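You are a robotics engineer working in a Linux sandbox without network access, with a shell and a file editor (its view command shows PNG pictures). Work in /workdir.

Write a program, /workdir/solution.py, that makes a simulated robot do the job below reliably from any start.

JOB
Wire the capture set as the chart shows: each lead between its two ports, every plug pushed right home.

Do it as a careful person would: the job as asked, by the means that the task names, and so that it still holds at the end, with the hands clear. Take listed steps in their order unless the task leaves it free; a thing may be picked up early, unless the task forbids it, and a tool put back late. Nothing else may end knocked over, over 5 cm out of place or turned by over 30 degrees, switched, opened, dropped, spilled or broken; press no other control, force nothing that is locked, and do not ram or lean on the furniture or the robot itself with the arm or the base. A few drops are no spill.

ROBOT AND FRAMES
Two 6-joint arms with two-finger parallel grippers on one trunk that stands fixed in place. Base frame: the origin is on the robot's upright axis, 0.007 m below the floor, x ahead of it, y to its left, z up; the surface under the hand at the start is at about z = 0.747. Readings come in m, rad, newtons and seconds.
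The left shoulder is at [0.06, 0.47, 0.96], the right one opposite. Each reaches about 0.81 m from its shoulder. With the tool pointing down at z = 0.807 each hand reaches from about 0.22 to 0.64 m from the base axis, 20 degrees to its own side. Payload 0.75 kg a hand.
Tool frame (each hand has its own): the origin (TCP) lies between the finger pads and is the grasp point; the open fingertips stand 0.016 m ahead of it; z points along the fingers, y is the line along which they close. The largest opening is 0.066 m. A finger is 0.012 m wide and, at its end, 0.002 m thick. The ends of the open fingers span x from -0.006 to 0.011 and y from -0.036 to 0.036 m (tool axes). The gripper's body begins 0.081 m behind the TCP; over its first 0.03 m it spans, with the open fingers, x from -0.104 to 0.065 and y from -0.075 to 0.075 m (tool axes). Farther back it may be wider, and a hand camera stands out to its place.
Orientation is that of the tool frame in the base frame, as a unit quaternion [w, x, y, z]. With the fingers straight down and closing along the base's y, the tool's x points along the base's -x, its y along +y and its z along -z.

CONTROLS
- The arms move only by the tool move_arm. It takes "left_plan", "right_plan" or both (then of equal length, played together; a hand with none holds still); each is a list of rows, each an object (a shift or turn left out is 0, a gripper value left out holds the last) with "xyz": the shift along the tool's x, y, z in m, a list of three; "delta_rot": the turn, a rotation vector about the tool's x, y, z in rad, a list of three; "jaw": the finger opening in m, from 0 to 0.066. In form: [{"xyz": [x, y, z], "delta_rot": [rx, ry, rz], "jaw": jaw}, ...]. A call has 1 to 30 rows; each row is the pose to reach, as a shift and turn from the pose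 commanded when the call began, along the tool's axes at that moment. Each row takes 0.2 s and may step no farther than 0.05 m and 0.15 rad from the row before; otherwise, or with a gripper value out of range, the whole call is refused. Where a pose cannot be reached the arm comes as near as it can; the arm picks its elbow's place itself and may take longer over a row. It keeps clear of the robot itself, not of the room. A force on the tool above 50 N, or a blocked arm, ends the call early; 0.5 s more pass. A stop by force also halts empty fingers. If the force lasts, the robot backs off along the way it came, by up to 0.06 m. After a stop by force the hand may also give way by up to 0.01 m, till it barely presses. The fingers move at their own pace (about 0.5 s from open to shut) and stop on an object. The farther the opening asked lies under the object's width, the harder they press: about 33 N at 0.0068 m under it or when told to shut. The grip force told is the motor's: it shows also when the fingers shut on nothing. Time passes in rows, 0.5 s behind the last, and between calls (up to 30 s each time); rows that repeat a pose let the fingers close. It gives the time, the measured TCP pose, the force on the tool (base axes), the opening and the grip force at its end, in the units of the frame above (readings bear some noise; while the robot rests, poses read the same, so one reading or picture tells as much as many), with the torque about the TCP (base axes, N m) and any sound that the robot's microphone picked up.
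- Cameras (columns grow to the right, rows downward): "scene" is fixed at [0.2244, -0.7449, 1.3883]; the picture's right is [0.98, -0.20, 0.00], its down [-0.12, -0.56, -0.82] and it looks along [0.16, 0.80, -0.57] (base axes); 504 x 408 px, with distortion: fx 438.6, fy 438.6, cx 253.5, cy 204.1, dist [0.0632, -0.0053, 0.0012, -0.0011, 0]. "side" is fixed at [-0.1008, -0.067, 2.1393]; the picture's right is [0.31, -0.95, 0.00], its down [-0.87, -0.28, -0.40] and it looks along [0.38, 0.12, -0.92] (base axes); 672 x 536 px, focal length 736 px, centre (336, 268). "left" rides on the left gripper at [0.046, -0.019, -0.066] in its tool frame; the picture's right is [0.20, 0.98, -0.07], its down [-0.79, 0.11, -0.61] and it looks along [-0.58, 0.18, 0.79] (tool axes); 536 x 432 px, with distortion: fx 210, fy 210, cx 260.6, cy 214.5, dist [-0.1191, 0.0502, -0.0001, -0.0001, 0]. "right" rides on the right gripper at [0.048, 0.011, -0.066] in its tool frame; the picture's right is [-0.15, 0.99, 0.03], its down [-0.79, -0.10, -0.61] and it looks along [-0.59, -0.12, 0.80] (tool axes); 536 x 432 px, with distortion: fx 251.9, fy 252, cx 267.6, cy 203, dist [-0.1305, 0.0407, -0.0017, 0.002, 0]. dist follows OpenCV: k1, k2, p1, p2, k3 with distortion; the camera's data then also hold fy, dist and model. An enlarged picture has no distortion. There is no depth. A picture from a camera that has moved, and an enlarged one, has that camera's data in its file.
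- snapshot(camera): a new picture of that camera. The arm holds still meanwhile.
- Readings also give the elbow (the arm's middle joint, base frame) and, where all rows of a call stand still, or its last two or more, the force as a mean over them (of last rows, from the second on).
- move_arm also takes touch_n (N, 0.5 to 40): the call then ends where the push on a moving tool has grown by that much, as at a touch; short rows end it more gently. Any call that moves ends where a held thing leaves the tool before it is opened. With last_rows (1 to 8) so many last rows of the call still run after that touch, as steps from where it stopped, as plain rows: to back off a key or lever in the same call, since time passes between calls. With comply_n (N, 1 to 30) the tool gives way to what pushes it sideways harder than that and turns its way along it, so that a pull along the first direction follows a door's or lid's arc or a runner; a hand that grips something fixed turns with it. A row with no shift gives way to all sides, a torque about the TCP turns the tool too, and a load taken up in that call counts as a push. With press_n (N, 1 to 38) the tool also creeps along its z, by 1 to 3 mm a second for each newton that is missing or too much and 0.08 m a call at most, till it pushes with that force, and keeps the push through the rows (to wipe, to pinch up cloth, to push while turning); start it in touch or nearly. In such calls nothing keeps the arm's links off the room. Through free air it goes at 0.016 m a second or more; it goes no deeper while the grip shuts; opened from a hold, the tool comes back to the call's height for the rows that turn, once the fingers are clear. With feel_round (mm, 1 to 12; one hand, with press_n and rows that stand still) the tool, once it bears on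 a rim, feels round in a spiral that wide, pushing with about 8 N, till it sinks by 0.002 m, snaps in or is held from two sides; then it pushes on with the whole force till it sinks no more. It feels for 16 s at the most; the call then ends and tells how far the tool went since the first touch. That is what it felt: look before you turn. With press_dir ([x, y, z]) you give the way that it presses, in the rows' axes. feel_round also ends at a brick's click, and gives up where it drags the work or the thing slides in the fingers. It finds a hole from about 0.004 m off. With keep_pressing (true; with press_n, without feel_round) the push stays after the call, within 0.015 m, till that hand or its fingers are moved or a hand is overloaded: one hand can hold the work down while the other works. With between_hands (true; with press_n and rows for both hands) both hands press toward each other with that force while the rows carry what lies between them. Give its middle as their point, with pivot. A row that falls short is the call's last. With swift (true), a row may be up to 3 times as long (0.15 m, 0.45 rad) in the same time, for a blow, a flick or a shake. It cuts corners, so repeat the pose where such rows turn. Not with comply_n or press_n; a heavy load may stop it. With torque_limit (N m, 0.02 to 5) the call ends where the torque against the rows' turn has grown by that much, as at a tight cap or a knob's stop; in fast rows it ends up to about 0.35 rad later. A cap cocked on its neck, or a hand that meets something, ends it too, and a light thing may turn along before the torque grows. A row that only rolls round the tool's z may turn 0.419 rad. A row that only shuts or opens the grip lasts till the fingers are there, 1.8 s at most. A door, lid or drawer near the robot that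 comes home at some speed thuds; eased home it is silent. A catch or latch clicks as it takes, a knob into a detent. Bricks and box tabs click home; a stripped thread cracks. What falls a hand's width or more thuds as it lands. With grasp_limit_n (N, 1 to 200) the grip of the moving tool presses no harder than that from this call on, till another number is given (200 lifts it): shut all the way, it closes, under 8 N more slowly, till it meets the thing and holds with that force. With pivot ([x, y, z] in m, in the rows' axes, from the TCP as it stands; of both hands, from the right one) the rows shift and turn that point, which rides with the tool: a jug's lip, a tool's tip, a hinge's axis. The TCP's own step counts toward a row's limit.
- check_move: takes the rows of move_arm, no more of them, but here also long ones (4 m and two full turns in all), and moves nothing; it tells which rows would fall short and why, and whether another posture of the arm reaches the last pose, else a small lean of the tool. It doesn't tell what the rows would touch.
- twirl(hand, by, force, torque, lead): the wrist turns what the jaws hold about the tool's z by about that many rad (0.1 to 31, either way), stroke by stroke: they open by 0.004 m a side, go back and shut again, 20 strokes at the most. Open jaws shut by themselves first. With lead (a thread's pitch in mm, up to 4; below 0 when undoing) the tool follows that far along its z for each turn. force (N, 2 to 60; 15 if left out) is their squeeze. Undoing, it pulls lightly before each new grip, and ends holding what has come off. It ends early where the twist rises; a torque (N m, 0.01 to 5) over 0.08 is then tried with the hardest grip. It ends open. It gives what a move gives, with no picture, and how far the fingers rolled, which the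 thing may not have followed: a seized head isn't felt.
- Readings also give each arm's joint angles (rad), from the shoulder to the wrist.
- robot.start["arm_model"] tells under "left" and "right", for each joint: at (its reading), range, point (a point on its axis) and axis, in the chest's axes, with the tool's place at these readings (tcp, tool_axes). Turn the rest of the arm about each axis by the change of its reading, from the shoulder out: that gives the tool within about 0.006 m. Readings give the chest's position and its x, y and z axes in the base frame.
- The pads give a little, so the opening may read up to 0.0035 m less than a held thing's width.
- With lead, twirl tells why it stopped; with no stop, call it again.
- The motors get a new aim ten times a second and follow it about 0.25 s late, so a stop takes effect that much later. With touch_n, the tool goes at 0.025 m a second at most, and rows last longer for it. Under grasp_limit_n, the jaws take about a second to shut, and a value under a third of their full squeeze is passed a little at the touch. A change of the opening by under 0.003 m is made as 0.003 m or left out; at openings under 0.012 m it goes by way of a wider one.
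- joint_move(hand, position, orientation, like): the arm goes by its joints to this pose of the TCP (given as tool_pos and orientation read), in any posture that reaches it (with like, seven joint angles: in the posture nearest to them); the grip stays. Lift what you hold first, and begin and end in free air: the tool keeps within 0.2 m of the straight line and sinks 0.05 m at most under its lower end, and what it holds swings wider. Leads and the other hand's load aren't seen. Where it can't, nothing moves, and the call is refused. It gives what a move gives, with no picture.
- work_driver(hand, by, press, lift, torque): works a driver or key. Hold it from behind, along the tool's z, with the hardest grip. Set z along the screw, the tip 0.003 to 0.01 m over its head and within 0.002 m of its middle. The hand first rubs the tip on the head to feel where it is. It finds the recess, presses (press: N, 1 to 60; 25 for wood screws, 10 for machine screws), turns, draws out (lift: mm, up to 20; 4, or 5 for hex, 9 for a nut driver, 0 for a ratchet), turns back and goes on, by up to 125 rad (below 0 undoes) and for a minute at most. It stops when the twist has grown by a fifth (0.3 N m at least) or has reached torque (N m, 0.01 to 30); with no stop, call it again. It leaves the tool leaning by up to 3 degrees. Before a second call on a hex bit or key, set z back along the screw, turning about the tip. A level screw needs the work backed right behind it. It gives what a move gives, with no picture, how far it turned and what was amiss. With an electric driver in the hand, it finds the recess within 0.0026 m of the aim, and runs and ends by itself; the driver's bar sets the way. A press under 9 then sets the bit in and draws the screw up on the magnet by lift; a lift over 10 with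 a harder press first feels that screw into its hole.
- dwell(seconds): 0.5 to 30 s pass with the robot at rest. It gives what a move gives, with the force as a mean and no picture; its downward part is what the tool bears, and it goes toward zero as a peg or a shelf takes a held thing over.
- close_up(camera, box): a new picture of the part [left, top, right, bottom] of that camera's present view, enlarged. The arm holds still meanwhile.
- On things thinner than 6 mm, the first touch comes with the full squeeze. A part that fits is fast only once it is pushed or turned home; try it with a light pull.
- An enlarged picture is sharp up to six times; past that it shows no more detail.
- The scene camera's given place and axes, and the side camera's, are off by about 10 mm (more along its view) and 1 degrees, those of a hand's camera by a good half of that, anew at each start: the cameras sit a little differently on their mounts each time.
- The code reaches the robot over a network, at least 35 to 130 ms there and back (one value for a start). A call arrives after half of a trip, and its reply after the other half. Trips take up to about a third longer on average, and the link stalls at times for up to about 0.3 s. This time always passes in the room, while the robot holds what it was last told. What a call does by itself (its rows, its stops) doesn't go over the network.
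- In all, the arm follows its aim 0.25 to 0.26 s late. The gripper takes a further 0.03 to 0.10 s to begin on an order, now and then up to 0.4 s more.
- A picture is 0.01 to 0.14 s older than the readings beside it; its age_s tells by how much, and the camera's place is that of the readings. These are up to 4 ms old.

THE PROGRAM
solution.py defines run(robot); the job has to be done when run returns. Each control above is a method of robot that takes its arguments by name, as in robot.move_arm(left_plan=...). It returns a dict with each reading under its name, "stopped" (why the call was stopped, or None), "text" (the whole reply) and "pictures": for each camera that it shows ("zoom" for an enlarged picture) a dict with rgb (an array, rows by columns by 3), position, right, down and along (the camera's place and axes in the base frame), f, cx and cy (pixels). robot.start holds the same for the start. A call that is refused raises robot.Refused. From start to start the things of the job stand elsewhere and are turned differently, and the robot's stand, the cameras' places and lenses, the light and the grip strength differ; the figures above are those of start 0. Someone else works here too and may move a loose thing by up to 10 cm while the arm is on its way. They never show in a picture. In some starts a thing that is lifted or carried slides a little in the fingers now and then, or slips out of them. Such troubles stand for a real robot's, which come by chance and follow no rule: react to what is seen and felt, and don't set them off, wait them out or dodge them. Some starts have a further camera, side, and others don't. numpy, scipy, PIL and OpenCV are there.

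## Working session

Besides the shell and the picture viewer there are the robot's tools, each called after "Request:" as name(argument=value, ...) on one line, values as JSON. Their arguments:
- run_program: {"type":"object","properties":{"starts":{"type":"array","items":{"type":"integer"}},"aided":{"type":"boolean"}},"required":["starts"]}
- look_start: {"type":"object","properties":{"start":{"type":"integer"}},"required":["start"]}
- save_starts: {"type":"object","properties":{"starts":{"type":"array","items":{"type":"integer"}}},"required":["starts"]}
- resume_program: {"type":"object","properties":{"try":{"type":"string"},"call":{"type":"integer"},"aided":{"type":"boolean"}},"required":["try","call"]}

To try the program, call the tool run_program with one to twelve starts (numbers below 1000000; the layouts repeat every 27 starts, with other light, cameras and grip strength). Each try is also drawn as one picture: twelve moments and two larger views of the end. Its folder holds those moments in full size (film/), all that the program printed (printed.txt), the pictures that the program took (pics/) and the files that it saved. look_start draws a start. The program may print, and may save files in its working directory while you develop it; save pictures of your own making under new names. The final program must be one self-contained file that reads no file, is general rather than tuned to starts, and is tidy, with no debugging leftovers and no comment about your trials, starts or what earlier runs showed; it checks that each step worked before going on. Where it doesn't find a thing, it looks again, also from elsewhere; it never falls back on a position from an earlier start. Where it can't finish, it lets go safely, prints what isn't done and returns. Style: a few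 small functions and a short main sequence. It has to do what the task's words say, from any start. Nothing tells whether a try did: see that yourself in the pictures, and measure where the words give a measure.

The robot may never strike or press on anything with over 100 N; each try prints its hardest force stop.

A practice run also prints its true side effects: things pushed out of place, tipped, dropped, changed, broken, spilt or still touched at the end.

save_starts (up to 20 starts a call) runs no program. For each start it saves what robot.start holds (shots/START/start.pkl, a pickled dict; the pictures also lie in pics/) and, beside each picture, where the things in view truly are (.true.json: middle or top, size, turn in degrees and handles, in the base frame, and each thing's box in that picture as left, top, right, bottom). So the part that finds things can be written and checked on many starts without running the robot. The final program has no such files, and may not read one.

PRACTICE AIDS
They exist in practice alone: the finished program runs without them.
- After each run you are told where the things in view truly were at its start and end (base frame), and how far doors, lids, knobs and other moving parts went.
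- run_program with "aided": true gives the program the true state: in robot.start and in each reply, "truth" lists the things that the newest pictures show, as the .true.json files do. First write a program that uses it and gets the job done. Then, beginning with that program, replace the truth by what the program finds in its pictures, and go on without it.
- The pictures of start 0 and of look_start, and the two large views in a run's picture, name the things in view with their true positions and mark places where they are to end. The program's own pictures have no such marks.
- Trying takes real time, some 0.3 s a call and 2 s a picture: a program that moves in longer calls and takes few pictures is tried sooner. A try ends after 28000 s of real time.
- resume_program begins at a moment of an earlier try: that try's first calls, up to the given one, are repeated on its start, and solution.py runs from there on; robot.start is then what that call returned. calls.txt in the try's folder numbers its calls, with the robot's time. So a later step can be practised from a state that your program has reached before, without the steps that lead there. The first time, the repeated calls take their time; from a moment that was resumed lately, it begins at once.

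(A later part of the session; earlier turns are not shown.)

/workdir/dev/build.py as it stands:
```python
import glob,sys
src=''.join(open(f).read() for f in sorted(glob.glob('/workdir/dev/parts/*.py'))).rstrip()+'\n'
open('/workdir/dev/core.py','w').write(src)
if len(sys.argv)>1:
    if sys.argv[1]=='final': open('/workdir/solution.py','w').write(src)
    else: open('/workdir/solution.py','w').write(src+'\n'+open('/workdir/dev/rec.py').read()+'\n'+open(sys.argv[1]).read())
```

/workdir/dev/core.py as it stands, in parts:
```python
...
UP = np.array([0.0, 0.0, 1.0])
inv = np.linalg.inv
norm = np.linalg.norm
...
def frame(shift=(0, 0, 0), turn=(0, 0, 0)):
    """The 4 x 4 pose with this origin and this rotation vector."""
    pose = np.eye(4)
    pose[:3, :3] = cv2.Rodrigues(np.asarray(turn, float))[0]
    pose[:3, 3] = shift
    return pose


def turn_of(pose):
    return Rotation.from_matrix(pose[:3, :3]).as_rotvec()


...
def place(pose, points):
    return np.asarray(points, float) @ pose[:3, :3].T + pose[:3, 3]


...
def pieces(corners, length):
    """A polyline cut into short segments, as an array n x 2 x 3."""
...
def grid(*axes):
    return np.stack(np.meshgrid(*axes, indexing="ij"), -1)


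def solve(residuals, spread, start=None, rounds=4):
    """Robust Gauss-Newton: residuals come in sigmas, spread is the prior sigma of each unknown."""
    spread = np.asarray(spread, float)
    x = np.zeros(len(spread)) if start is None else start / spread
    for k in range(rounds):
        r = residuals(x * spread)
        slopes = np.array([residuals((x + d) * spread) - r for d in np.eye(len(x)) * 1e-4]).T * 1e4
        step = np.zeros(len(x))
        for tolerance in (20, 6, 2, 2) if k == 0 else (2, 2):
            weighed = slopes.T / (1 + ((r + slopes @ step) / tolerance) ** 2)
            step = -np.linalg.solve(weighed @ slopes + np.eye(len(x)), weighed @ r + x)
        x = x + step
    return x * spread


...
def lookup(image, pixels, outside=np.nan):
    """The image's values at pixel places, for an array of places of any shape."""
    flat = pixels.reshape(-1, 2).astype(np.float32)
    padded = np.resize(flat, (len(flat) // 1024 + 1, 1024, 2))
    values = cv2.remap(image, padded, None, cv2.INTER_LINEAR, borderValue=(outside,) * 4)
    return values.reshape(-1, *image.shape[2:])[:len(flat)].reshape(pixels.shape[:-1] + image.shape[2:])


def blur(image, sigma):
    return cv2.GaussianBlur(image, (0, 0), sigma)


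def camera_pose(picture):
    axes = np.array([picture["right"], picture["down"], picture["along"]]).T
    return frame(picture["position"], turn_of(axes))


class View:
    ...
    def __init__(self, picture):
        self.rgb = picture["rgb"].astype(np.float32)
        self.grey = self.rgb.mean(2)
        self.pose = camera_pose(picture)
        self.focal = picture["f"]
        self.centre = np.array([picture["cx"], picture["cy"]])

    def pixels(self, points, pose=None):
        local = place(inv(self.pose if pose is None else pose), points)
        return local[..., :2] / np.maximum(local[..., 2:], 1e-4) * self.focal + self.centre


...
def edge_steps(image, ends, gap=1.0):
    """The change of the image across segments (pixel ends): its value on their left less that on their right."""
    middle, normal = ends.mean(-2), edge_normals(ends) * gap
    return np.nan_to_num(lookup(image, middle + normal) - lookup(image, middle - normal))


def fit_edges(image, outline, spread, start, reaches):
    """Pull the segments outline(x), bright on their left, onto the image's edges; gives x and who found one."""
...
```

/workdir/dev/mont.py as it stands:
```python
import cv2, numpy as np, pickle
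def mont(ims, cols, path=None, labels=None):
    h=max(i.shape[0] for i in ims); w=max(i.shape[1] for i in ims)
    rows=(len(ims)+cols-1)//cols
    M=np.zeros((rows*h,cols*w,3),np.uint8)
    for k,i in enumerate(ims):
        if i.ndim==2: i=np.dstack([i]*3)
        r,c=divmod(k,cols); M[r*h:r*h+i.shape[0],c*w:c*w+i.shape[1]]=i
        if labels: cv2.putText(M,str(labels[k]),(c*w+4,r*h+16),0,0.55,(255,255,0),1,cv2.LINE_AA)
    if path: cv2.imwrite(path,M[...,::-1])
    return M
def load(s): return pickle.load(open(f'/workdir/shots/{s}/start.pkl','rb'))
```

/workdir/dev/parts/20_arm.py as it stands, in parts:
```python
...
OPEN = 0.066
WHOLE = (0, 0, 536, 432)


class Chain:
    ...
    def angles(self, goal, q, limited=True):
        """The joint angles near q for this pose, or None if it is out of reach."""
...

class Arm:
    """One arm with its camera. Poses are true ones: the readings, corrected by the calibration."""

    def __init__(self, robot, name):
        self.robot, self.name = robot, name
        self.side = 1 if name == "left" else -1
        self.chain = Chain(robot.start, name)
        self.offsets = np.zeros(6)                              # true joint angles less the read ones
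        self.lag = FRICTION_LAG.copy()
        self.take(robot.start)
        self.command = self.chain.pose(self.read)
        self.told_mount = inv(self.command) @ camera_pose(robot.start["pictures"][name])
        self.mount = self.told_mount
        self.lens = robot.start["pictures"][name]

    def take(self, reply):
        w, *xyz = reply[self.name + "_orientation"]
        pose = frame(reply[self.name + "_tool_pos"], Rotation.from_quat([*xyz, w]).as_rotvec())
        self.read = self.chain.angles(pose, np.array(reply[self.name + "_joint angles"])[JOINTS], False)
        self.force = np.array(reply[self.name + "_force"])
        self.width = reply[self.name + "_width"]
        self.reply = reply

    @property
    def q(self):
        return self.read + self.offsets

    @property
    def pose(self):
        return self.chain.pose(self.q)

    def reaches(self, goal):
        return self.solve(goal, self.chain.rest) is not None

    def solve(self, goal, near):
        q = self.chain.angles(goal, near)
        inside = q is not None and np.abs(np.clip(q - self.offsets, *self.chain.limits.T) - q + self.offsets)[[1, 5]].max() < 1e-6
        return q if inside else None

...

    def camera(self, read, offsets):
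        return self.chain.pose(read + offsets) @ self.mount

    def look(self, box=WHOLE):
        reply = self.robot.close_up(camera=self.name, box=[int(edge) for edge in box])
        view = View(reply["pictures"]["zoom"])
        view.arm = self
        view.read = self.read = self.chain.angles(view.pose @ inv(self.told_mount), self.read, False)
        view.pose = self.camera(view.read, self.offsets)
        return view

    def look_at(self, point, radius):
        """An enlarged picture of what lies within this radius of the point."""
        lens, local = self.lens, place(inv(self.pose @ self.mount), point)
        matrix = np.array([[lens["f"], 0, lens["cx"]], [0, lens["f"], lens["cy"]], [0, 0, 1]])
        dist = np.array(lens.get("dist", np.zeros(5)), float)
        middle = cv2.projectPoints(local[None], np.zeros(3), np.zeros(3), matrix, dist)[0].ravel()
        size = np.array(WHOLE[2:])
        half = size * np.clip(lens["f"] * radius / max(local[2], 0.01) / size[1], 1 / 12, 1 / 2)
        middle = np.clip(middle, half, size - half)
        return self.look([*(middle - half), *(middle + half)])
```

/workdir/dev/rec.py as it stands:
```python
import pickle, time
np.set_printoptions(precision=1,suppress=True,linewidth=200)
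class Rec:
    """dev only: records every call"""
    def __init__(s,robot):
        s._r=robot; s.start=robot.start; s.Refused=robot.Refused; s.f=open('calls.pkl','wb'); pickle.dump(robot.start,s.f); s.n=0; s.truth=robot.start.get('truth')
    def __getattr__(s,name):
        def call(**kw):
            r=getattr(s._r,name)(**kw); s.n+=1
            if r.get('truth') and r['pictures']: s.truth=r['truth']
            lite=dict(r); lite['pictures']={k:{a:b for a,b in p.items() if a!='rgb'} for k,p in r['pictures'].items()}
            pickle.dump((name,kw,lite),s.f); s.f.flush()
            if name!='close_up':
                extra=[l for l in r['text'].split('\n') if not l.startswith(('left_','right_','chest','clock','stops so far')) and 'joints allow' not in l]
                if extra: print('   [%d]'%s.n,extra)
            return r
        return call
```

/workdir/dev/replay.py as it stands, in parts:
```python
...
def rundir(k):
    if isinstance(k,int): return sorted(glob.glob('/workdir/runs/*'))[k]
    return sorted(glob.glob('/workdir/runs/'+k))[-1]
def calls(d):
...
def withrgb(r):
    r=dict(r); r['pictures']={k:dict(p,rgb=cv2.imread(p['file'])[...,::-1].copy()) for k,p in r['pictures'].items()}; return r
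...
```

View /workdir/view/a.png

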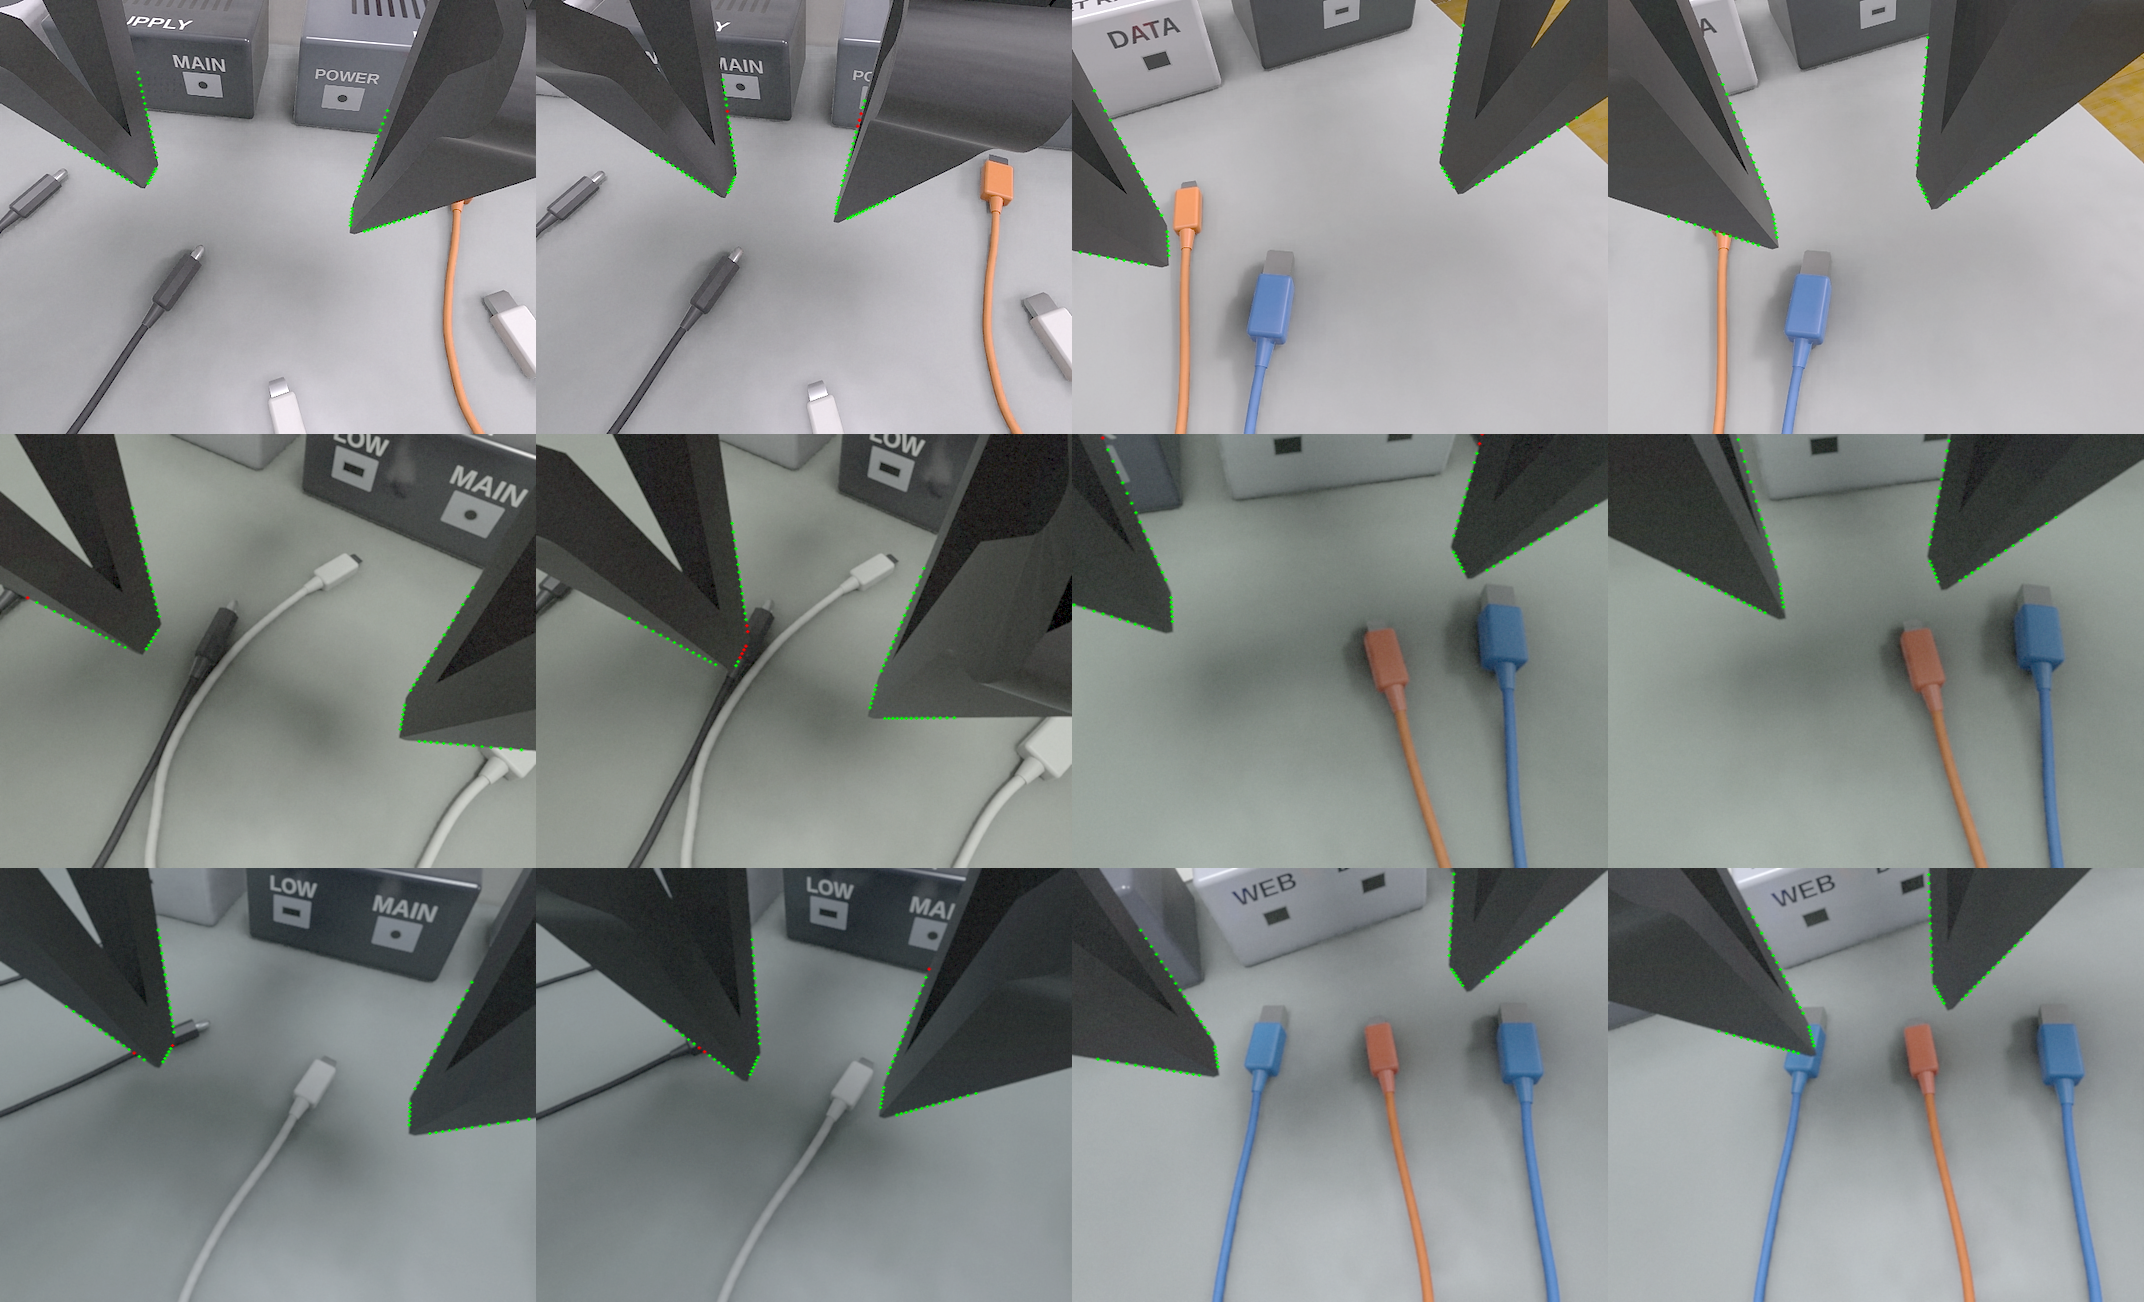

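```bash
cd /workdir/dev && cat > parts/30_row.py <<'E'
# ---------------------------------------------------------------- the row of boxes

Port = namedtuple("Port", "kind along on_dark")                 # along: m to the left of TRACK, to within some percent
PORTS = {
    "CHARGE": Port("C", 0.385, False), "LOW": Port("A", 0.264, True), "MAIN": Port("barrel", 0.194, True),
    "POWER": Port("barrel", 0.105, True), "DISK": Port("A", 0.0525, True), "TRACK": Port("A", 0.0, True),
    "LINK": Port("net", -0.0525, True), "WEB": Port("net", -0.142, False), "DATA": Port("net", -0.198, False),
    "SYNC": Port("C", -0.314, True)}
BOXES = [(0.334, 0.436, 0.027, 0.4), (0.16, 0.297, 0.037, -1.3), (-0.085, 0.135, 0.045, -0.8),
         (-0.232, -0.112, 0.032, 0.4), (-0.372, -0.255, 0.028, -1.3)]      # from, to, top, shade against the table
HOLES = {"A": (0.0136, 0.006), "C": (0.0098, 0.004), "net": (0.0136, 0.0098), "barrel": (0.007, 0.007)}
PLATE = (0.026, 0.02)
PORT_HEIGHT = 0.03


def on_face(across, up):
    """Points of a box's face, as a picture's rows and columns, in a frame whose x leads into the box."""
    return grid([0.0], across, up)[0]


def paint_port(shade, points, port):
    offset = np.abs(points[..., 1:])
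    if port.on_dark:
        shade[(offset < np.array(PLATE) / 2).all(-1)] = 0.1
    shade[norm(offset / HOLES[port.kind], 2 if port.kind == "barrel" else np.inf, axis=-1) < 0.5] = -1.2


def detail(image, fine, coarse):
    """A band-pass that leaves out the image's gaps (NaN)."""
    known = np.isfinite(image).astype(np.float32)
    sharp, soft = (blur(np.nan_to_num(image), s) / (blur(known, s) + 1e-6) for s in (fine, coarse))
    return (sharp - soft) * known


def find_row(view):
    """The pose of the row as this view has it, and how well its pattern fits."""
    cell = 0.003
    points = on_face(np.arange(-0.39, 0.46, cell), np.arange(-0.042, 0.04, cell))
    shade = np.zeros(points.shape[:2], np.float32)
    for first, last, top, tone in BOXES:
        shade[((points > [-1, first, -PORT_HEIGHT]) & (points < [1, last, top + 0.03])).all(-1)] = tone
    for port in PORTS.values():
        paint_port(shade, points - [0, port.along, 0], port)
    pattern = detail(shade, 1, 5)
    field = on_face(np.arange(-0.57, 0.64, cell), np.arange(-0.102, 0.1, cell))
    image = np.log(blur(view.grey, 1) + 8)

    def match(guess):
        pose = frame((guess[0], 0.02, 0.77), (guess[1], 0, guess[2]))
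        seen = np.tanh(3 * detail(lookup(image, view.pixels(place(pose, field))), 1, 5))
        scores = cv2.matchTemplate(seen, pattern, cv2.TM_CCORR)
        i, j = np.unravel_index(scores.argmax(), scores.shape)
        return scores[i, j] / np.abs(pattern).sum(), pose @ frame(field[i, j] - points[0, 0])

    guesses = grid(np.arange(0.44, 0.64, 0.02), np.arange(-0.1, 0.11, 0.05), np.arange(-0.3, 0.36, 0.06)).reshape(-1, 3)
    for keep, step in ((4, 0.5), (1, 0.25), (1, 0.12)):
        best = sorted(guesses, key=lambda guess: -match(guess)[0])[:keep]
        guesses = (grid(*[[-step, 0, step]] * 3).reshape(-1, 1, 3) * [0.02, 0.05, 0.06] + best).reshape(-1, 3)
    return max(map(match, guesses), key=lambda found: found[0])


def spot_port(view, pose, port, reach):
    """The pixel of a port's middle, sought within reach of this pose; None if it doesn't show."""
    cell = 0.0004
    eye = place(inv(pose), view.pose[:3, 3])
    grain = norm(eye) ** 2 / abs(eye[0]) / view.focal
    if grain > 0.003:
        return None
    points = on_face(np.arange(-42, 43) * cell, np.arange(-34, 29) * cell)
    shade = np.full(points.shape[:2], -0.9 if port.on_dark else 0.1, np.float32)
    paint_port(shade, points, port)
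    more = int(reach / cell)
    field = place(pose, on_face(np.arange(-42 - more, 43 + more) * cell, np.arange(-34 - more, 29 + more) * cell))
    seen = lookup(view.grey, view.pixels(field))
    scores = cv2.matchTemplate(blur(np.nan_to_num(seen), 1), blur(shade, 1 + 0.6 * grain / cell), cv2.TM_CCOEFF_NORMED)
    i, j = np.unravel_index(scores.argmax(), scores.shape)
    if scores[i, j] < 0.8 or not 0 < min(i, j) <= max(i, j) < 2 * more or np.isnan(seen[i + 9:i + 76, j + 9:j + 60]).any():
        return None
    peak = [k - more + (a - c) / (a - 2 * b + c) / 2 for k, (a, b, c) in ((i, scores[i - 1:i + 2, j]), (j, scores[i, j - 1:j + 2]))]
    return view.pixels(place(pose, np.r_[0, peak] * cell))


class Bench:
    """The ports' places and the arms' calibration, fitted together to all sightings of ports."""

    def __init__(self, arms):
        self.arms, self.sightings = arms, []
        self.spread = np.r_[np.tile([0.03] * 5 + [0.06] + [0.007] * 3 + [0.01] * 3, 2),    # joints and camera mounts
                            0.1, 0.1, 0.05, 0.2, 0.03,                                      # the row's place, turn, size
                            np.tile([0.001, 0.004, 0.001], len(PORTS))]                     # each port
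        self.state = np.zeros(len(self.spread))
        self.row, self.spots = self.layout(self.state)

    @staticmethod
    def layout(state):
        row = frame(state[24:27] + [0.54, 0.02, 0.77], UP * state[27])
        along = np.array([[0, port.along, 0] for port in PORTS.values()])
        return row, place(row, along * (1 + state[28]) + state[29:].reshape(-1, 3))

    @property
    def table(self):
        return self.spots[:, 2].mean() - PORT_HEIGHT

    def port(self, name):
        """A port's frame: its origin in the mouth, its x the way in."""
        return frame(self.spots[list(PORTS).index(name)], turn_of(self.row))

    def misses(self, state):
        spots, out = self.layout(state)[1], []
        for arm, own in zip(self.arms, state[:24].reshape(2, 12)):
            mount = arm.told_mount @ frame(own[6:9], own[9:])
            if arm.tips_seen is not None:
                out.append((place(mount, arm.tips_seen) - FINGERTIPS).ravel() / 0.0001)
            for view, which, pixels in self.sightings:
                if view.arm is arm:
                    camera = arm.chain.pose(view.read + own[:6]) @ mount
                    sigma = 0.3 + 0.0003 * view.focal / norm(spots[which] - view.pose[:3, 3], axis=1, keepdims=True)
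                    out.append(((view.pixels(spots[which], camera) - pixels) / sigma).ravel())
        return np.concatenate(out)

    def learn(self, view, reach=0.012, row=None):
        """Take in the ports that this view shows; gives their names."""
        found = {}
        for name, port in PORTS.items():
            pixel = spot_port(view, self.port(name) if row is None else row @ frame((0, port.along, 0)), port, reach)
            if pixel is not None:
                found[name] = pixel
        if found:
            self.sightings.append((view, [list(PORTS).index(name) for name in found], np.array(list(found.values()))))
            self.state = solve(self.misses, self.spread, self.state, 1 if row is None else 4)
            self.row, self.spots = self.layout(self.state)
            for arm, own in zip(self.arms, self.state[:24].reshape(2, 12)):
                arm.offsets, arm.mount = own[:6], arm.told_mount @ frame(own[6:9], own[9:])
        return list(found)


E
python3 - <<'E'
import re
p='/workdir/dev/parts/20_arm.py'; s=open(p).read()
s=s.replace('''WHOLE = (0, 0, 536, 432)
''','''WHOLE = (0, 0, 536, 432)
FINGERTIPS = np.array([[0.0025, OPEN / 2, 0.016], [0.0025, -OPEN / 2, 0.016]])
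''')
s=s.replace('''class Arm:
''','''def finger_outline(jaw, length):
    """Corners of one finger as the hand's camera sees it: down its front edge, along its tip, up its back."""
    front, back = np.array([-0.0021, jaw / 2, 0.016]), np.array([0.0075, jaw / 2 + 0.0025, 0.016])
    return np.array([front + np.array([-0.35, 0.094, -1]) * length, front, back - [0, 0.0025, 0],
                     back, back + np.array([0.208, 0.42, -1]) * length])


class HandView(View):
    """A picture by a hand's camera, whose pose follows the calibration."""

    def __init__(self, picture, arm):
        super().__init__(picture)
        self.arm, self.jaw = arm, arm.width
        self.read = arm.chain.angles(self.told @ inv(arm.told_mount), arm.read, False)

    @property
    def pose(self):
        return self.arm.chain.pose(self.read + self.arm.offsets) @ self.arm.mount

    def blank_fingers(self):
        covered = np.zeros(self.grey.shape, np.uint8)
        corners = finger_outline(self.jaw - 0.002, 0.045) + [0, 0, 0.001]
        corners = np.r_[corners, corners[[-1, 0]] + [0, 0.06, 0], corners[:1] + [-0.06, 0, -0.05]]
        for side in (1, -1):
            cv2.fillPoly(covered, [self.pixels(corners * [1, side, 1], self.arm.mount).astype(np.int32)], 1)
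        self.rgb[covered > 0] = self.grey[covered > 0] = np.nan


class Arm:
''')
s=s.replace('''        self.mount = self.told_mount
''','''        self.mount, self.tips_seen = self.told_mount, None
''')
a=s.index('    def camera(self, read'); b=s.index('    def look_at(')
s=s[:a]+'''    def look(self, box=WHOLE):
        reply = self.robot.close_up(camera=self.name, box=[int(edge) for edge in box])
        view = HandView(reply["pictures"]["zoom"], self)
        self.read = view.read
        if self.tips_seen is not None:
            view.blank_fingers()
        return view

    def find_fingers(self, view):
        """Learn from the open fingers' outline how the camera sits on the hand."""
        corners = finger_outline(view.jaw, 0.03)
        edges = np.r_[pieces(corners[:2], 0.002)[:-1], pieces(corners[1:3], 0.0012)[1:-1], pieces(corners[3:], 0.002)[1:]]
        edges = np.r_[edges, edges[:, ::-1] * [1, -1, 1]]
        shifts = grid(*[np.arange(-0.021, 0.0211, 0.001)] * 3).reshape(-1, 1, 1, 3)
        steps = edge_steps(blur(np.log(view.grey + 8), 2.5), view.pixels(edges[::3] + shifts, self.told_mount), 3)
        start = np.r_[shifts[np.tanh(3 * steps).mean(1).argmax()].ravel(), 0, 0, 0]
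        x, seen = fit_edges(view.grey, lambda x: view.pixels(place(frame(x[:3], x[3:]), edges), self.told_mount),
                            [0.007] * 3 + [0.01] * 3, start, (12, 6, 3))
        if seen.mean() > 0.65:
            self.mount = inv(frame(x[:3], x[3:])) @ self.told_mount
            self.tips_seen = place(inv(self.mount), FINGERTIPS)

'''+s[b:]
open(p,'w').write(s)
p='/workdir/dev/parts/10_geom.py'; s=open(p).read()
s=s.replace('''        self.pose = camera_pose(picture)
''','''        self.told = camera_pose(picture)
''').replace('''    def pixels(self, points, pose=None):''','''    @property
    def pose(self):
        return self.told

    def pixels(self, points, pose=None):''')
s=s.replace("(20, 6, 2, 2) if k == 0","(300, 20, 6, 2, 2) if k == 0")
open(p,'w').write(s)
E
python3 build.py; cat > an9.py <<'E'
from core import *
from replay import *
from mont import *
import time
np.set_printoptions(precision=1,suppress=True,linewidth=200)
def show(v): return (255*(np.nan_to_num(v.rgb,nan=60)/255)**0.7).astype('uint8').copy()
ims=[]
for s in (1,2,6,12,13,17):
    st,L=calls(rundir('009_start%d'%s)); V={'left':[],'right':[]}
    class R: start=st
    A={h:Arm(R,h) for h in ('left','right')}; B=Bench(list(A.values()))
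    for n,kw,r in L:
        if n!='close_up':
            for a in A.values(): a.take(r)
        else: V[kw['camera']].append(HandView(withrgb(r)['pictures']['zoom'],A[kw['camera']]))
    for h,a in A.items():
        t=time.time(); a.find_fingers(V[h][-2]); t1=time.time()
        for v in V[h]: v.blank_fingers()
        sc,row=find_row(V[h][0]); t2=time.time()
        print(s,h,round(sc,2),row[:3,3]*1000,np.degrees(turn_of(row)),round(t1-t,1),round(t2-t1,1),B.learn(V[h][0],0.015,row),[B.learn(v) for v in V[h][1:]],round(time.time()-t2,1))
        v=V[h][0]; im=show(v)
        for p in PORTS.values(): cv2.circle(im,tuple(np.clip(v.pixels(place(row,[0,p.along,0])),-1e4,1e4).astype(int)),2,(0,255,0),-1)
        ims.append(im[::-1,::-1])
    print(B.state[:29]*1000, B.misses(B.state).std())
mont(ims,4,'/workdir/view/a.png')
E
python3 an9.py
```

```text
1 left 0.34 [515.9 112.1 764.4] [ 4.   0.  10.3] 0.6 1.8 ['LOW', 'MAIN', 'POWER', 'DISK', 'TRACK'] [[], ['MAIN', 'POWER'], ['DISK', 'TRACK', 'LINK'], ['MAIN', 'POWER'], []] 0.2
1 right 0.23 [ 552.2 -157.4  761.4] [1.8 0.  9.5] 0.6 1.9 ['LOW'] [[], [], [], []] 0.3
[  8.8 -23.2  -6.3  18.3 -10.4 -32.1  -1.4   4.4 -16.4   0.6  -4.    4.4  47.7   6.2   5.8  -1.8 -19.5 -83.5  -5.2  -2.    1.1   0.8  -0.3  -3.2 -27.5  75.4   4.8  93.9  21.3] 70.11354916108357
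2 left 0.28 [489.7   6.3 759.5] [  6.1   0.  -10.7] 0.6 1.9 ['LOW', 'MAIN', 'POWER', 'DISK', 'TRACK'] [[], ['LOW', 'MAIN'], ['POWER', 'DISK'], ['LOW', 'MAIN'], ['LOW']] 0.3
2 right 0.28 [512.  -16.2 766.9] [-4.6  0.  -4.7] 0.6 1.9 ['DISK', 'TRACK', 'LINK', 'WEB', 'DATA', 'SYNC'] [['TRACK', 'LINK', 'WEB'], ['SYNC'], [], []] 0.6
[  -7.5   -9.2   14.1   30.5  -44.5   92.7   -2.6    8.7   -1.    -0.6   -6.5   -0.5   -9.5   -4.5    4.1   37.9  -35.4   41.8   -1.8   -3.3    2.8   -2.5   -1.7   -7.2  -36.8  -26.9    5.2 -107.3
   13.2] 0.3413962986031155
6 left 0.28 [485.8  11.7 782.4] [ -2.5   0.  -10.8] 0.6 1.9 ['LOW', 'MAIN', 'POWER', 'DISK', 'TRACK'] [[], ['LOW', 'MAIN'], ['POWER', 'DISK', 'TRACK'], ['LOW', 'MAIN'], ['LOW']] 0.3
6 right 0.32 [511.5   1.9 768.4] [-4.3  0.  -3.4] 0.6 1.9 ['DISK', 'TRACK', 'LINK', 'WEB', 'DATA', 'SYNC'] [[], [], [], []] 0.4
[-32.  -12.   -5.6  15.2  14.7 -24.8   1.8  -0.3  -2.2  -3.2  -3.2   1.6  10.3 -10.1  -4.2  21.6 -16.9  60.1  -1.3  -2.2  -0.7  -1.8 -10.8   4.2 -30.6  -2.8   7.3 -95.1  17. ] 0.14454555508708705
12 left 0.32 [553.2  68.4 753.5] [ 1.8  0.  -3.9] 0.6 2.0 ['LOW', 'MAIN', 'POWER', 'DISK', 'TRACK', 'LINK'] [[], [], [], [], []] 0.1
12 right 0.31 [559.8  44.1 761.4] [ 1.1  0.  -5.2] 0.6 1.9 ['TRACK', 'LINK', 'WEB', 'DATA', 'SYNC'] [[], [], [], []] 0.2
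[  6.5  -4.6  -8.6   5.  -13.7  13.8   1.3   0.   -0.8   2.4  -0.7 -10.5  11.1  -3.   -2.9  -6.3  -2.8 -30.9   2.6  -3.1   0.1   1.1   5.6  -4.3  13.4  34.4  -7.4 -63.7   1.7] 0.061786793892718704
13 left 0.29 [442.2  77.3 776.5] [-2.5  0.  -2.2] 0.6 1.9 ['LOW', 'MAIN', 'POWER', 'DISK', 'TRACK', 'LINK'] [[], [], ['DISK', 'TRACK'], ['MAIN'], ['MAIN']] 0.2
13 right 0.19 [513.   64.6 738.7] [-5.4  0.  -9.9] 0.6 1.9 ['WEB', 'DATA', 'SYNC'] [[], [], [], []] 0.3
[ -2.2  -4.7  -1.8 -25.6   7.9   4.4   1.9  -8.2  -6.1  -0.6   2.9   5.7  10.4   0.9   4.8  -7.1   3.7 -42.9  -4.    4.   -8.3  -0.1  15.2  -8.  -79.6  53.   -0.2  -1.8  22.1] 0.0814673691778066
17 left 0.29 [497.8  43.7 774.8] [ 4.3  0.  -0.4] 0.6 1.9 ['CHARGE', 'LOW', 'MAIN', 'POWER', 'DISK', 'TRACK', 'LINK'] [[], [], ['MAIN', 'POWER'], ['MAIN'], ['MAIN']] 0.3
17 right 0.24 [596.7  54.6 705.5] [-6.8  0.   1.3] 0.6 1.9 ['SYNC'] [['LINK', 'WEB', 'DATA'], ['SYNC'], [], []] 0.5
[-28.5  -2.2  11.1  87.8  -7.2  53.2  -6.1   1.6  11.5   2.5   4.8  -5.  -10.3  -9.    9.7  25.3  20.1  10.    1.   -1.8   8.4   0.3   8.2  -6.9 -31.4  37.1  -3.7 111.7   5.3] 0.12098898242302795
```

View /workdir/view/a.png

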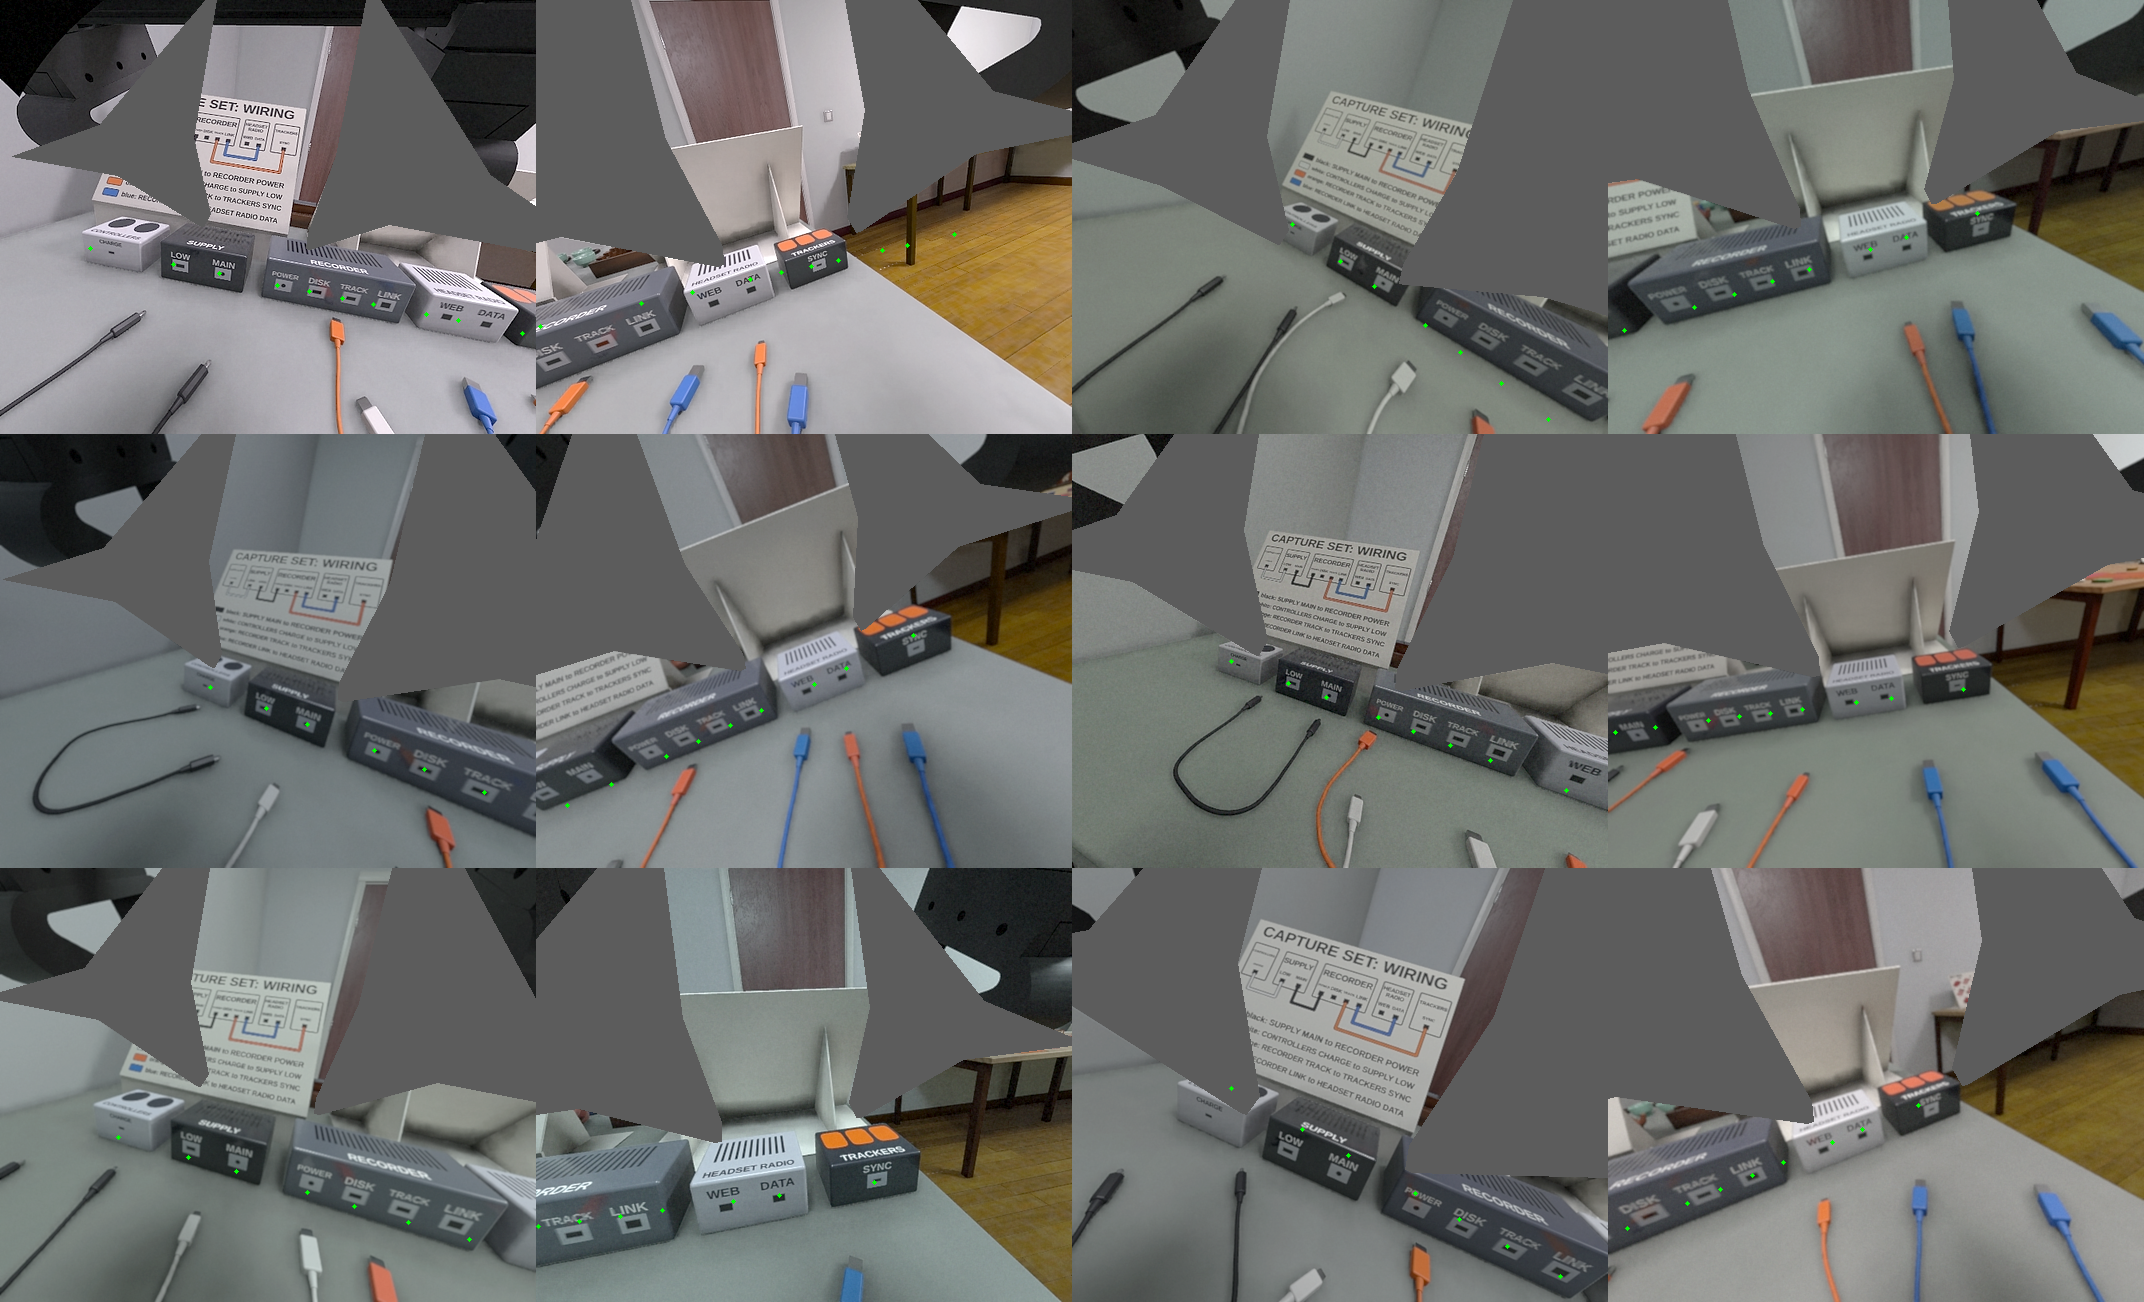

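```bash
cd /workdir/dev && python3 - <<'E'
p='/workdir/dev/parts/30_row.py'; s=open(p).read()
a=s.index('BOXES = '); b=s.index('HOLES = ')
s=s[:a]+s[b:]
a=s.index('def on_face'); b=s.index('class Bench')
s=s[:a]+'''def on_face(cell, across, up):
    """A grid on a box's face, so many cells to either side, in a frame whose x leads into the box."""
    return grid([0], np.arange(-across, across + 1), np.arange(-up, up + 1))[0] * cell


def port_likeness(view, pose, port, cell, reach, soften):
    """Points of the face within reach (across, up) of the pose, and how much each looks like this port's middle."""
    half, more = (np.array([0.017, 0.0125]) / cell).astype(int), (np.array(reach) / cell).astype(int)
    offset = np.abs(on_face(cell, *half)[..., 1:])
    shade = np.float32((offset < np.array(PLATE) / 2).all(-1) | (not port.on_dark))
    shade[norm(offset / HOLES[port.kind], 2 if port.kind == "barrel" else np.inf, axis=-1) < 0.5] = -0.2
    seen = lookup(view.grey, view.pixels(place(pose, on_face(cell, *(half + more)))))
    scores = cv2.matchTemplate(blur(np.nan_to_num(seen), 0.8), blur(shade, 0.8 + soften / cell), cv2.TM_CCOEFF_NORMED)
    hidden = ndimage.maximum_filter(np.isnan(seen), (half * 1.7).astype(int))[half[0]:-half[0], half[1]:-half[1]]
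    return place(pose, on_face(cell, *more)), scores * ~hidden


def find_row(view):
    """The pose of the row of ports that fits this view best, or None."""
    marks = {}
    for port in {port._replace(along=0) for port in PORTS.values()}:
        marks[port] = np.zeros(view.grey.shape, np.float32)
        for distance in 0.14 * 1.2 ** np.arange(7):
            pose = frame((view.pose[0, 3] + distance, view.pose[1, 3], 0.77))
            points, scores = port_likeness(view, pose, port, 0.001, (0.35, 0.08), 0.0008)
            u, v = view.pixels(points[scores > 0.7]).astype(int).T
            np.maximum.at(marks[port], (v, u), scores[scores > 0.7] - 0.65)
    rolls_yaws = grid(np.arange(-0.15, 0.151, 0.015), [0], np.arange(-0.4, 0.41, 0.02)).reshape(-1, 3)
    ways = Rotation.from_rotvec(rolls_yaws).apply([0, 1, 0])
    near = {port: blur(ndimage.maximum_filter(mark, 11), 3) for port, mark in marks.items()}
    best, row = 0.6, None
    for anchor in PORTS.values():
        mark = marks[anchor._replace(along=0)]
        for v, u in np.argwhere((mark > 0.15) & (mark == ndimage.maximum_filter(mark, 15))):
            ray = np.r_[([u, v] - view.centre) / view.focal, 1]
            origins = place(view.pose, np.outer(0.12 * 1.012 ** np.arange(130), ray))[:, None] - ways * anchor.along
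            i, j = np.nonzero((np.abs(origins - [0.53, 0.02, 0.77]) < [0.15, 0.2, 0.08]).all(-1))
            votes = sum(lookup(near[port._replace(along=0)], view.pixels(origins[i, j] + ways[j] * port.along), 0)
                        for port in PORTS.values())
            if len(votes) and votes.max() > best:
                k = votes.argmax()
                best, row = votes[k], frame(origins[i[k], j[k]], rolls_yaws[j[k]])
    print(round(float(best), 2))
    return row


def spot_port(view, pose, port, reach):
    """The pixel of a port's middle, sought within reach of this pose; None if it doesn't show."""
    eye = place(inv(pose), view.pose[:3, 3])
    grain = norm(eye) ** 2 / abs(eye[0]) / view.focal
    if grain > 0.003:
        return None
    points, scores = port_likeness(view, pose, port, 0.0004, (reach, reach), 0.5 * grain)
    i, j = np.unravel_index(scores.argmax(), scores.shape)
    around = np.s_[max(i - 2, 0):i + 3, max(j - 2, 0):j + 3]
    if scores[i, j] < 0.8 or np.count_nonzero(scores[around]) < 25:
        return None
    weights = np.exp((scores[around] - scores[i, j]) / np.ptp(scores[around]) * 8)
    return view.pixels(np.average(points[around].reshape(-1, 3), 0, weights.ravel()))


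'''+s[b:]
open(p,'w').write(s)
E
python3 build.py; sed -i 's/sc,row=find_row/sc=0; row=find_row/; s/B.learn(v) for/B.learn(v,0.024) for/' an9.py; python3 an9.py
```

```text
2.22
1 left 0 [513.9 111.4 764.2] [0.9 0.  6.9] 0.6 1.2 ['LOW', 'MAIN', 'POWER', 'DISK', 'TRACK', 'LINK'] [['LOW'], ['MAIN', 'POWER'], ['DISK', 'TRACK', 'LINK'], ['MAIN', 'POWER'], []] 0.3
1.31
1 right 0 [518.2 107.5 759.4] [-1.7  0.   5.7] 0.5 0.8 ['TRACK', 'LINK', 'WEB', 'DATA', 'SYNC'] [['WEB', 'DATA'], ['SYNC'], ['DATA'], []] 0.7
[-10.8 -10.8   6.5  21.  -12.5 -14.9  -1.4   4.2 -16.4  -0.8  -4.4   4.1 -12.6  -3.5  -2.4  29.9 -21.3 -27.   -5.3  -2.4   1.   -3.    0.5  -2.6 -26.8  93.1  -5.3 118.3   7.4] 0.18326467321798934
0.8
2 left 0 [488.1   3.4 758.9] [ 8.6  0.  -6.9] 0.6 0.7 ['LOW', 'MAIN', 'POWER', 'DISK'] [[], ['LOW', 'MAIN'], ['POWER', 'DISK'], ['LOW', 'MAIN'], ['LOW']] 0.4
1.85
2 right 0 [500.7 -16.5 773.2] [-3.4  0.  -3.4] 0.5 1.3 ['DISK', 'TRACK', 'LINK', 'WEB', 'DATA', 'SYNC'] [['TRACK', 'LINK', 'WEB'], ['DATA', 'SYNC'], [], []] 0.6
[ -10.4   -6.7   14.8   29.9  -44.5   92.9   -2.7    8.7   -0.9    0.2   -6.3   -0.4  -10.6    4.6   -3.1   38.2  -37.2   39.4   -1.8   -3.2    2.8   -2.1   -1.6   -7.2  -36.5  -25.1    3.7 -105.
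   13.1] 0.31854354720405076
1.34
6 left 0 [488.6   5.9 779.7] [-0.9  0.  -8. ] 0.6 1.3 ['LOW', 'MAIN', 'POWER', 'DISK', 'TRACK'] [[], ['LOW', 'MAIN'], ['POWER', 'DISK', 'TRACK'], ['LOW', 'MAIN'], ['LOW']] 0.3
2.1
6 right 0 [509.4   2.5 766.3] [-4.3  0.  -3.4] 0.6 1.6 ['DISK', 'TRACK', 'LINK', 'WEB', 'DATA', 'SYNC'] [['TRACK', 'LINK', 'WEB'], ['DATA', 'SYNC'], ['WEB'], ['WEB']] 0.9
[ -24.7    1.5    1.    16.5   11.9  -16.     1.8   -0.3   -2.2   -3.9   -3.3    1.5  -12.3   -0.5   -5.2   76.9  -48.2   12.9   -1.5   -3.2   -0.7  -11.6   -8.3    4.6  -37.7   -0.4   -2.  -103.3
    7.2] 0.3589457633542397
1.96
12 left 0 [556.   66.1 750. ] [ 0.9  0.  -4.6] 0.6 1.4 ['LOW', 'MAIN', 'POWER', 'DISK', 'TRACK', 'LINK'] [[], [], ['DISK', 'TRACK', 'LINK'], [], []] 0.2
2.0
12 right 0 [560.   43.  758.9] [ 0.9  0.  -5.7] 0.5 1.3 ['TRACK', 'LINK', 'WEB', 'DATA', 'SYNC'] [['LINK', 'WEB', 'DATA'], ['SYNC'], [], []] 0.4
[  9.1 -11.6 -21.7  45.   15.9 -16.3   1.3  -0.   -0.8   2.2  -0.7 -10.4  43.6   0.9   8.4 -40.9   1.7  19.2   2.6  -3.1   0.1   1.4   5.4  -4.3   7.2  40.   -6.2 -57.9  -2.5] 0.16223526300085914
1.82
13 left 0 [451.9  72.1 768. ] [-0.9  0.   0. ] 0.6 1.3 ['LOW', 'MAIN', 'POWER', 'DISK', 'TRACK'] [[], ['MAIN'], ['DISK', 'TRACK'], ['MAIN'], ['MAIN']] 0.3
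1.34
13 right 0 [476.3  67.2 776.6] [ 0.9  0.  -4.6] 0.5 0.9 ['TRACK', 'LINK', 'WEB', 'DATA', 'SYNC'] [['LINK', 'WEB', 'DATA'], ['SYNC'], ['DATA'], ['DATA']] 0.9
[   1.6   -5.6    6.1  -27.1    8.    16.     1.9   -8.2   -6.1   -0.7    3.     5.8   -5.    -4.1   -0.9   31.8  -18.  -100.2   -4.1    3.7   -8.4   -3.5   15.6   -7.3  -83.2   56.2   -0.9    4.2
   10.1] 0.17732980636108042
1.69
17 left 0 [498.   41.9 772.9] [4.3 0.  0. ] 0.6 1.4 ['CHARGE', 'LOW', 'MAIN', 'POWER', 'DISK', 'TRACK'] [[], ['LOW', 'MAIN'], ['MAIN', 'POWER', 'DISK', 'TRACK', 'LINK'], ['MAIN'], ['MAIN']] 0.4
1.38
17 right 0 [503.   73.1 773.6] [-0.   0.   9.2] 0.6 1.1 ['DISK', 'TRACK', 'LINK', 'WEB', 'DATA', 'SYNC'] [['LINK', 'WEB', 'DATA'], ['SYNC'], [], []] 0.6
[-26.   -2.2   9.5  89.2  -8.6  49.4  -5.9   1.   11.4  -5.6   2.5  -6.3 -19.1  -1.9   4.3  25.9  22.7  10.6   1.   -1.9   8.4  -1.8   8.5  -6.7 -29.7  34.   -3.5 108.8   9.8] 0.2128372870119943
```

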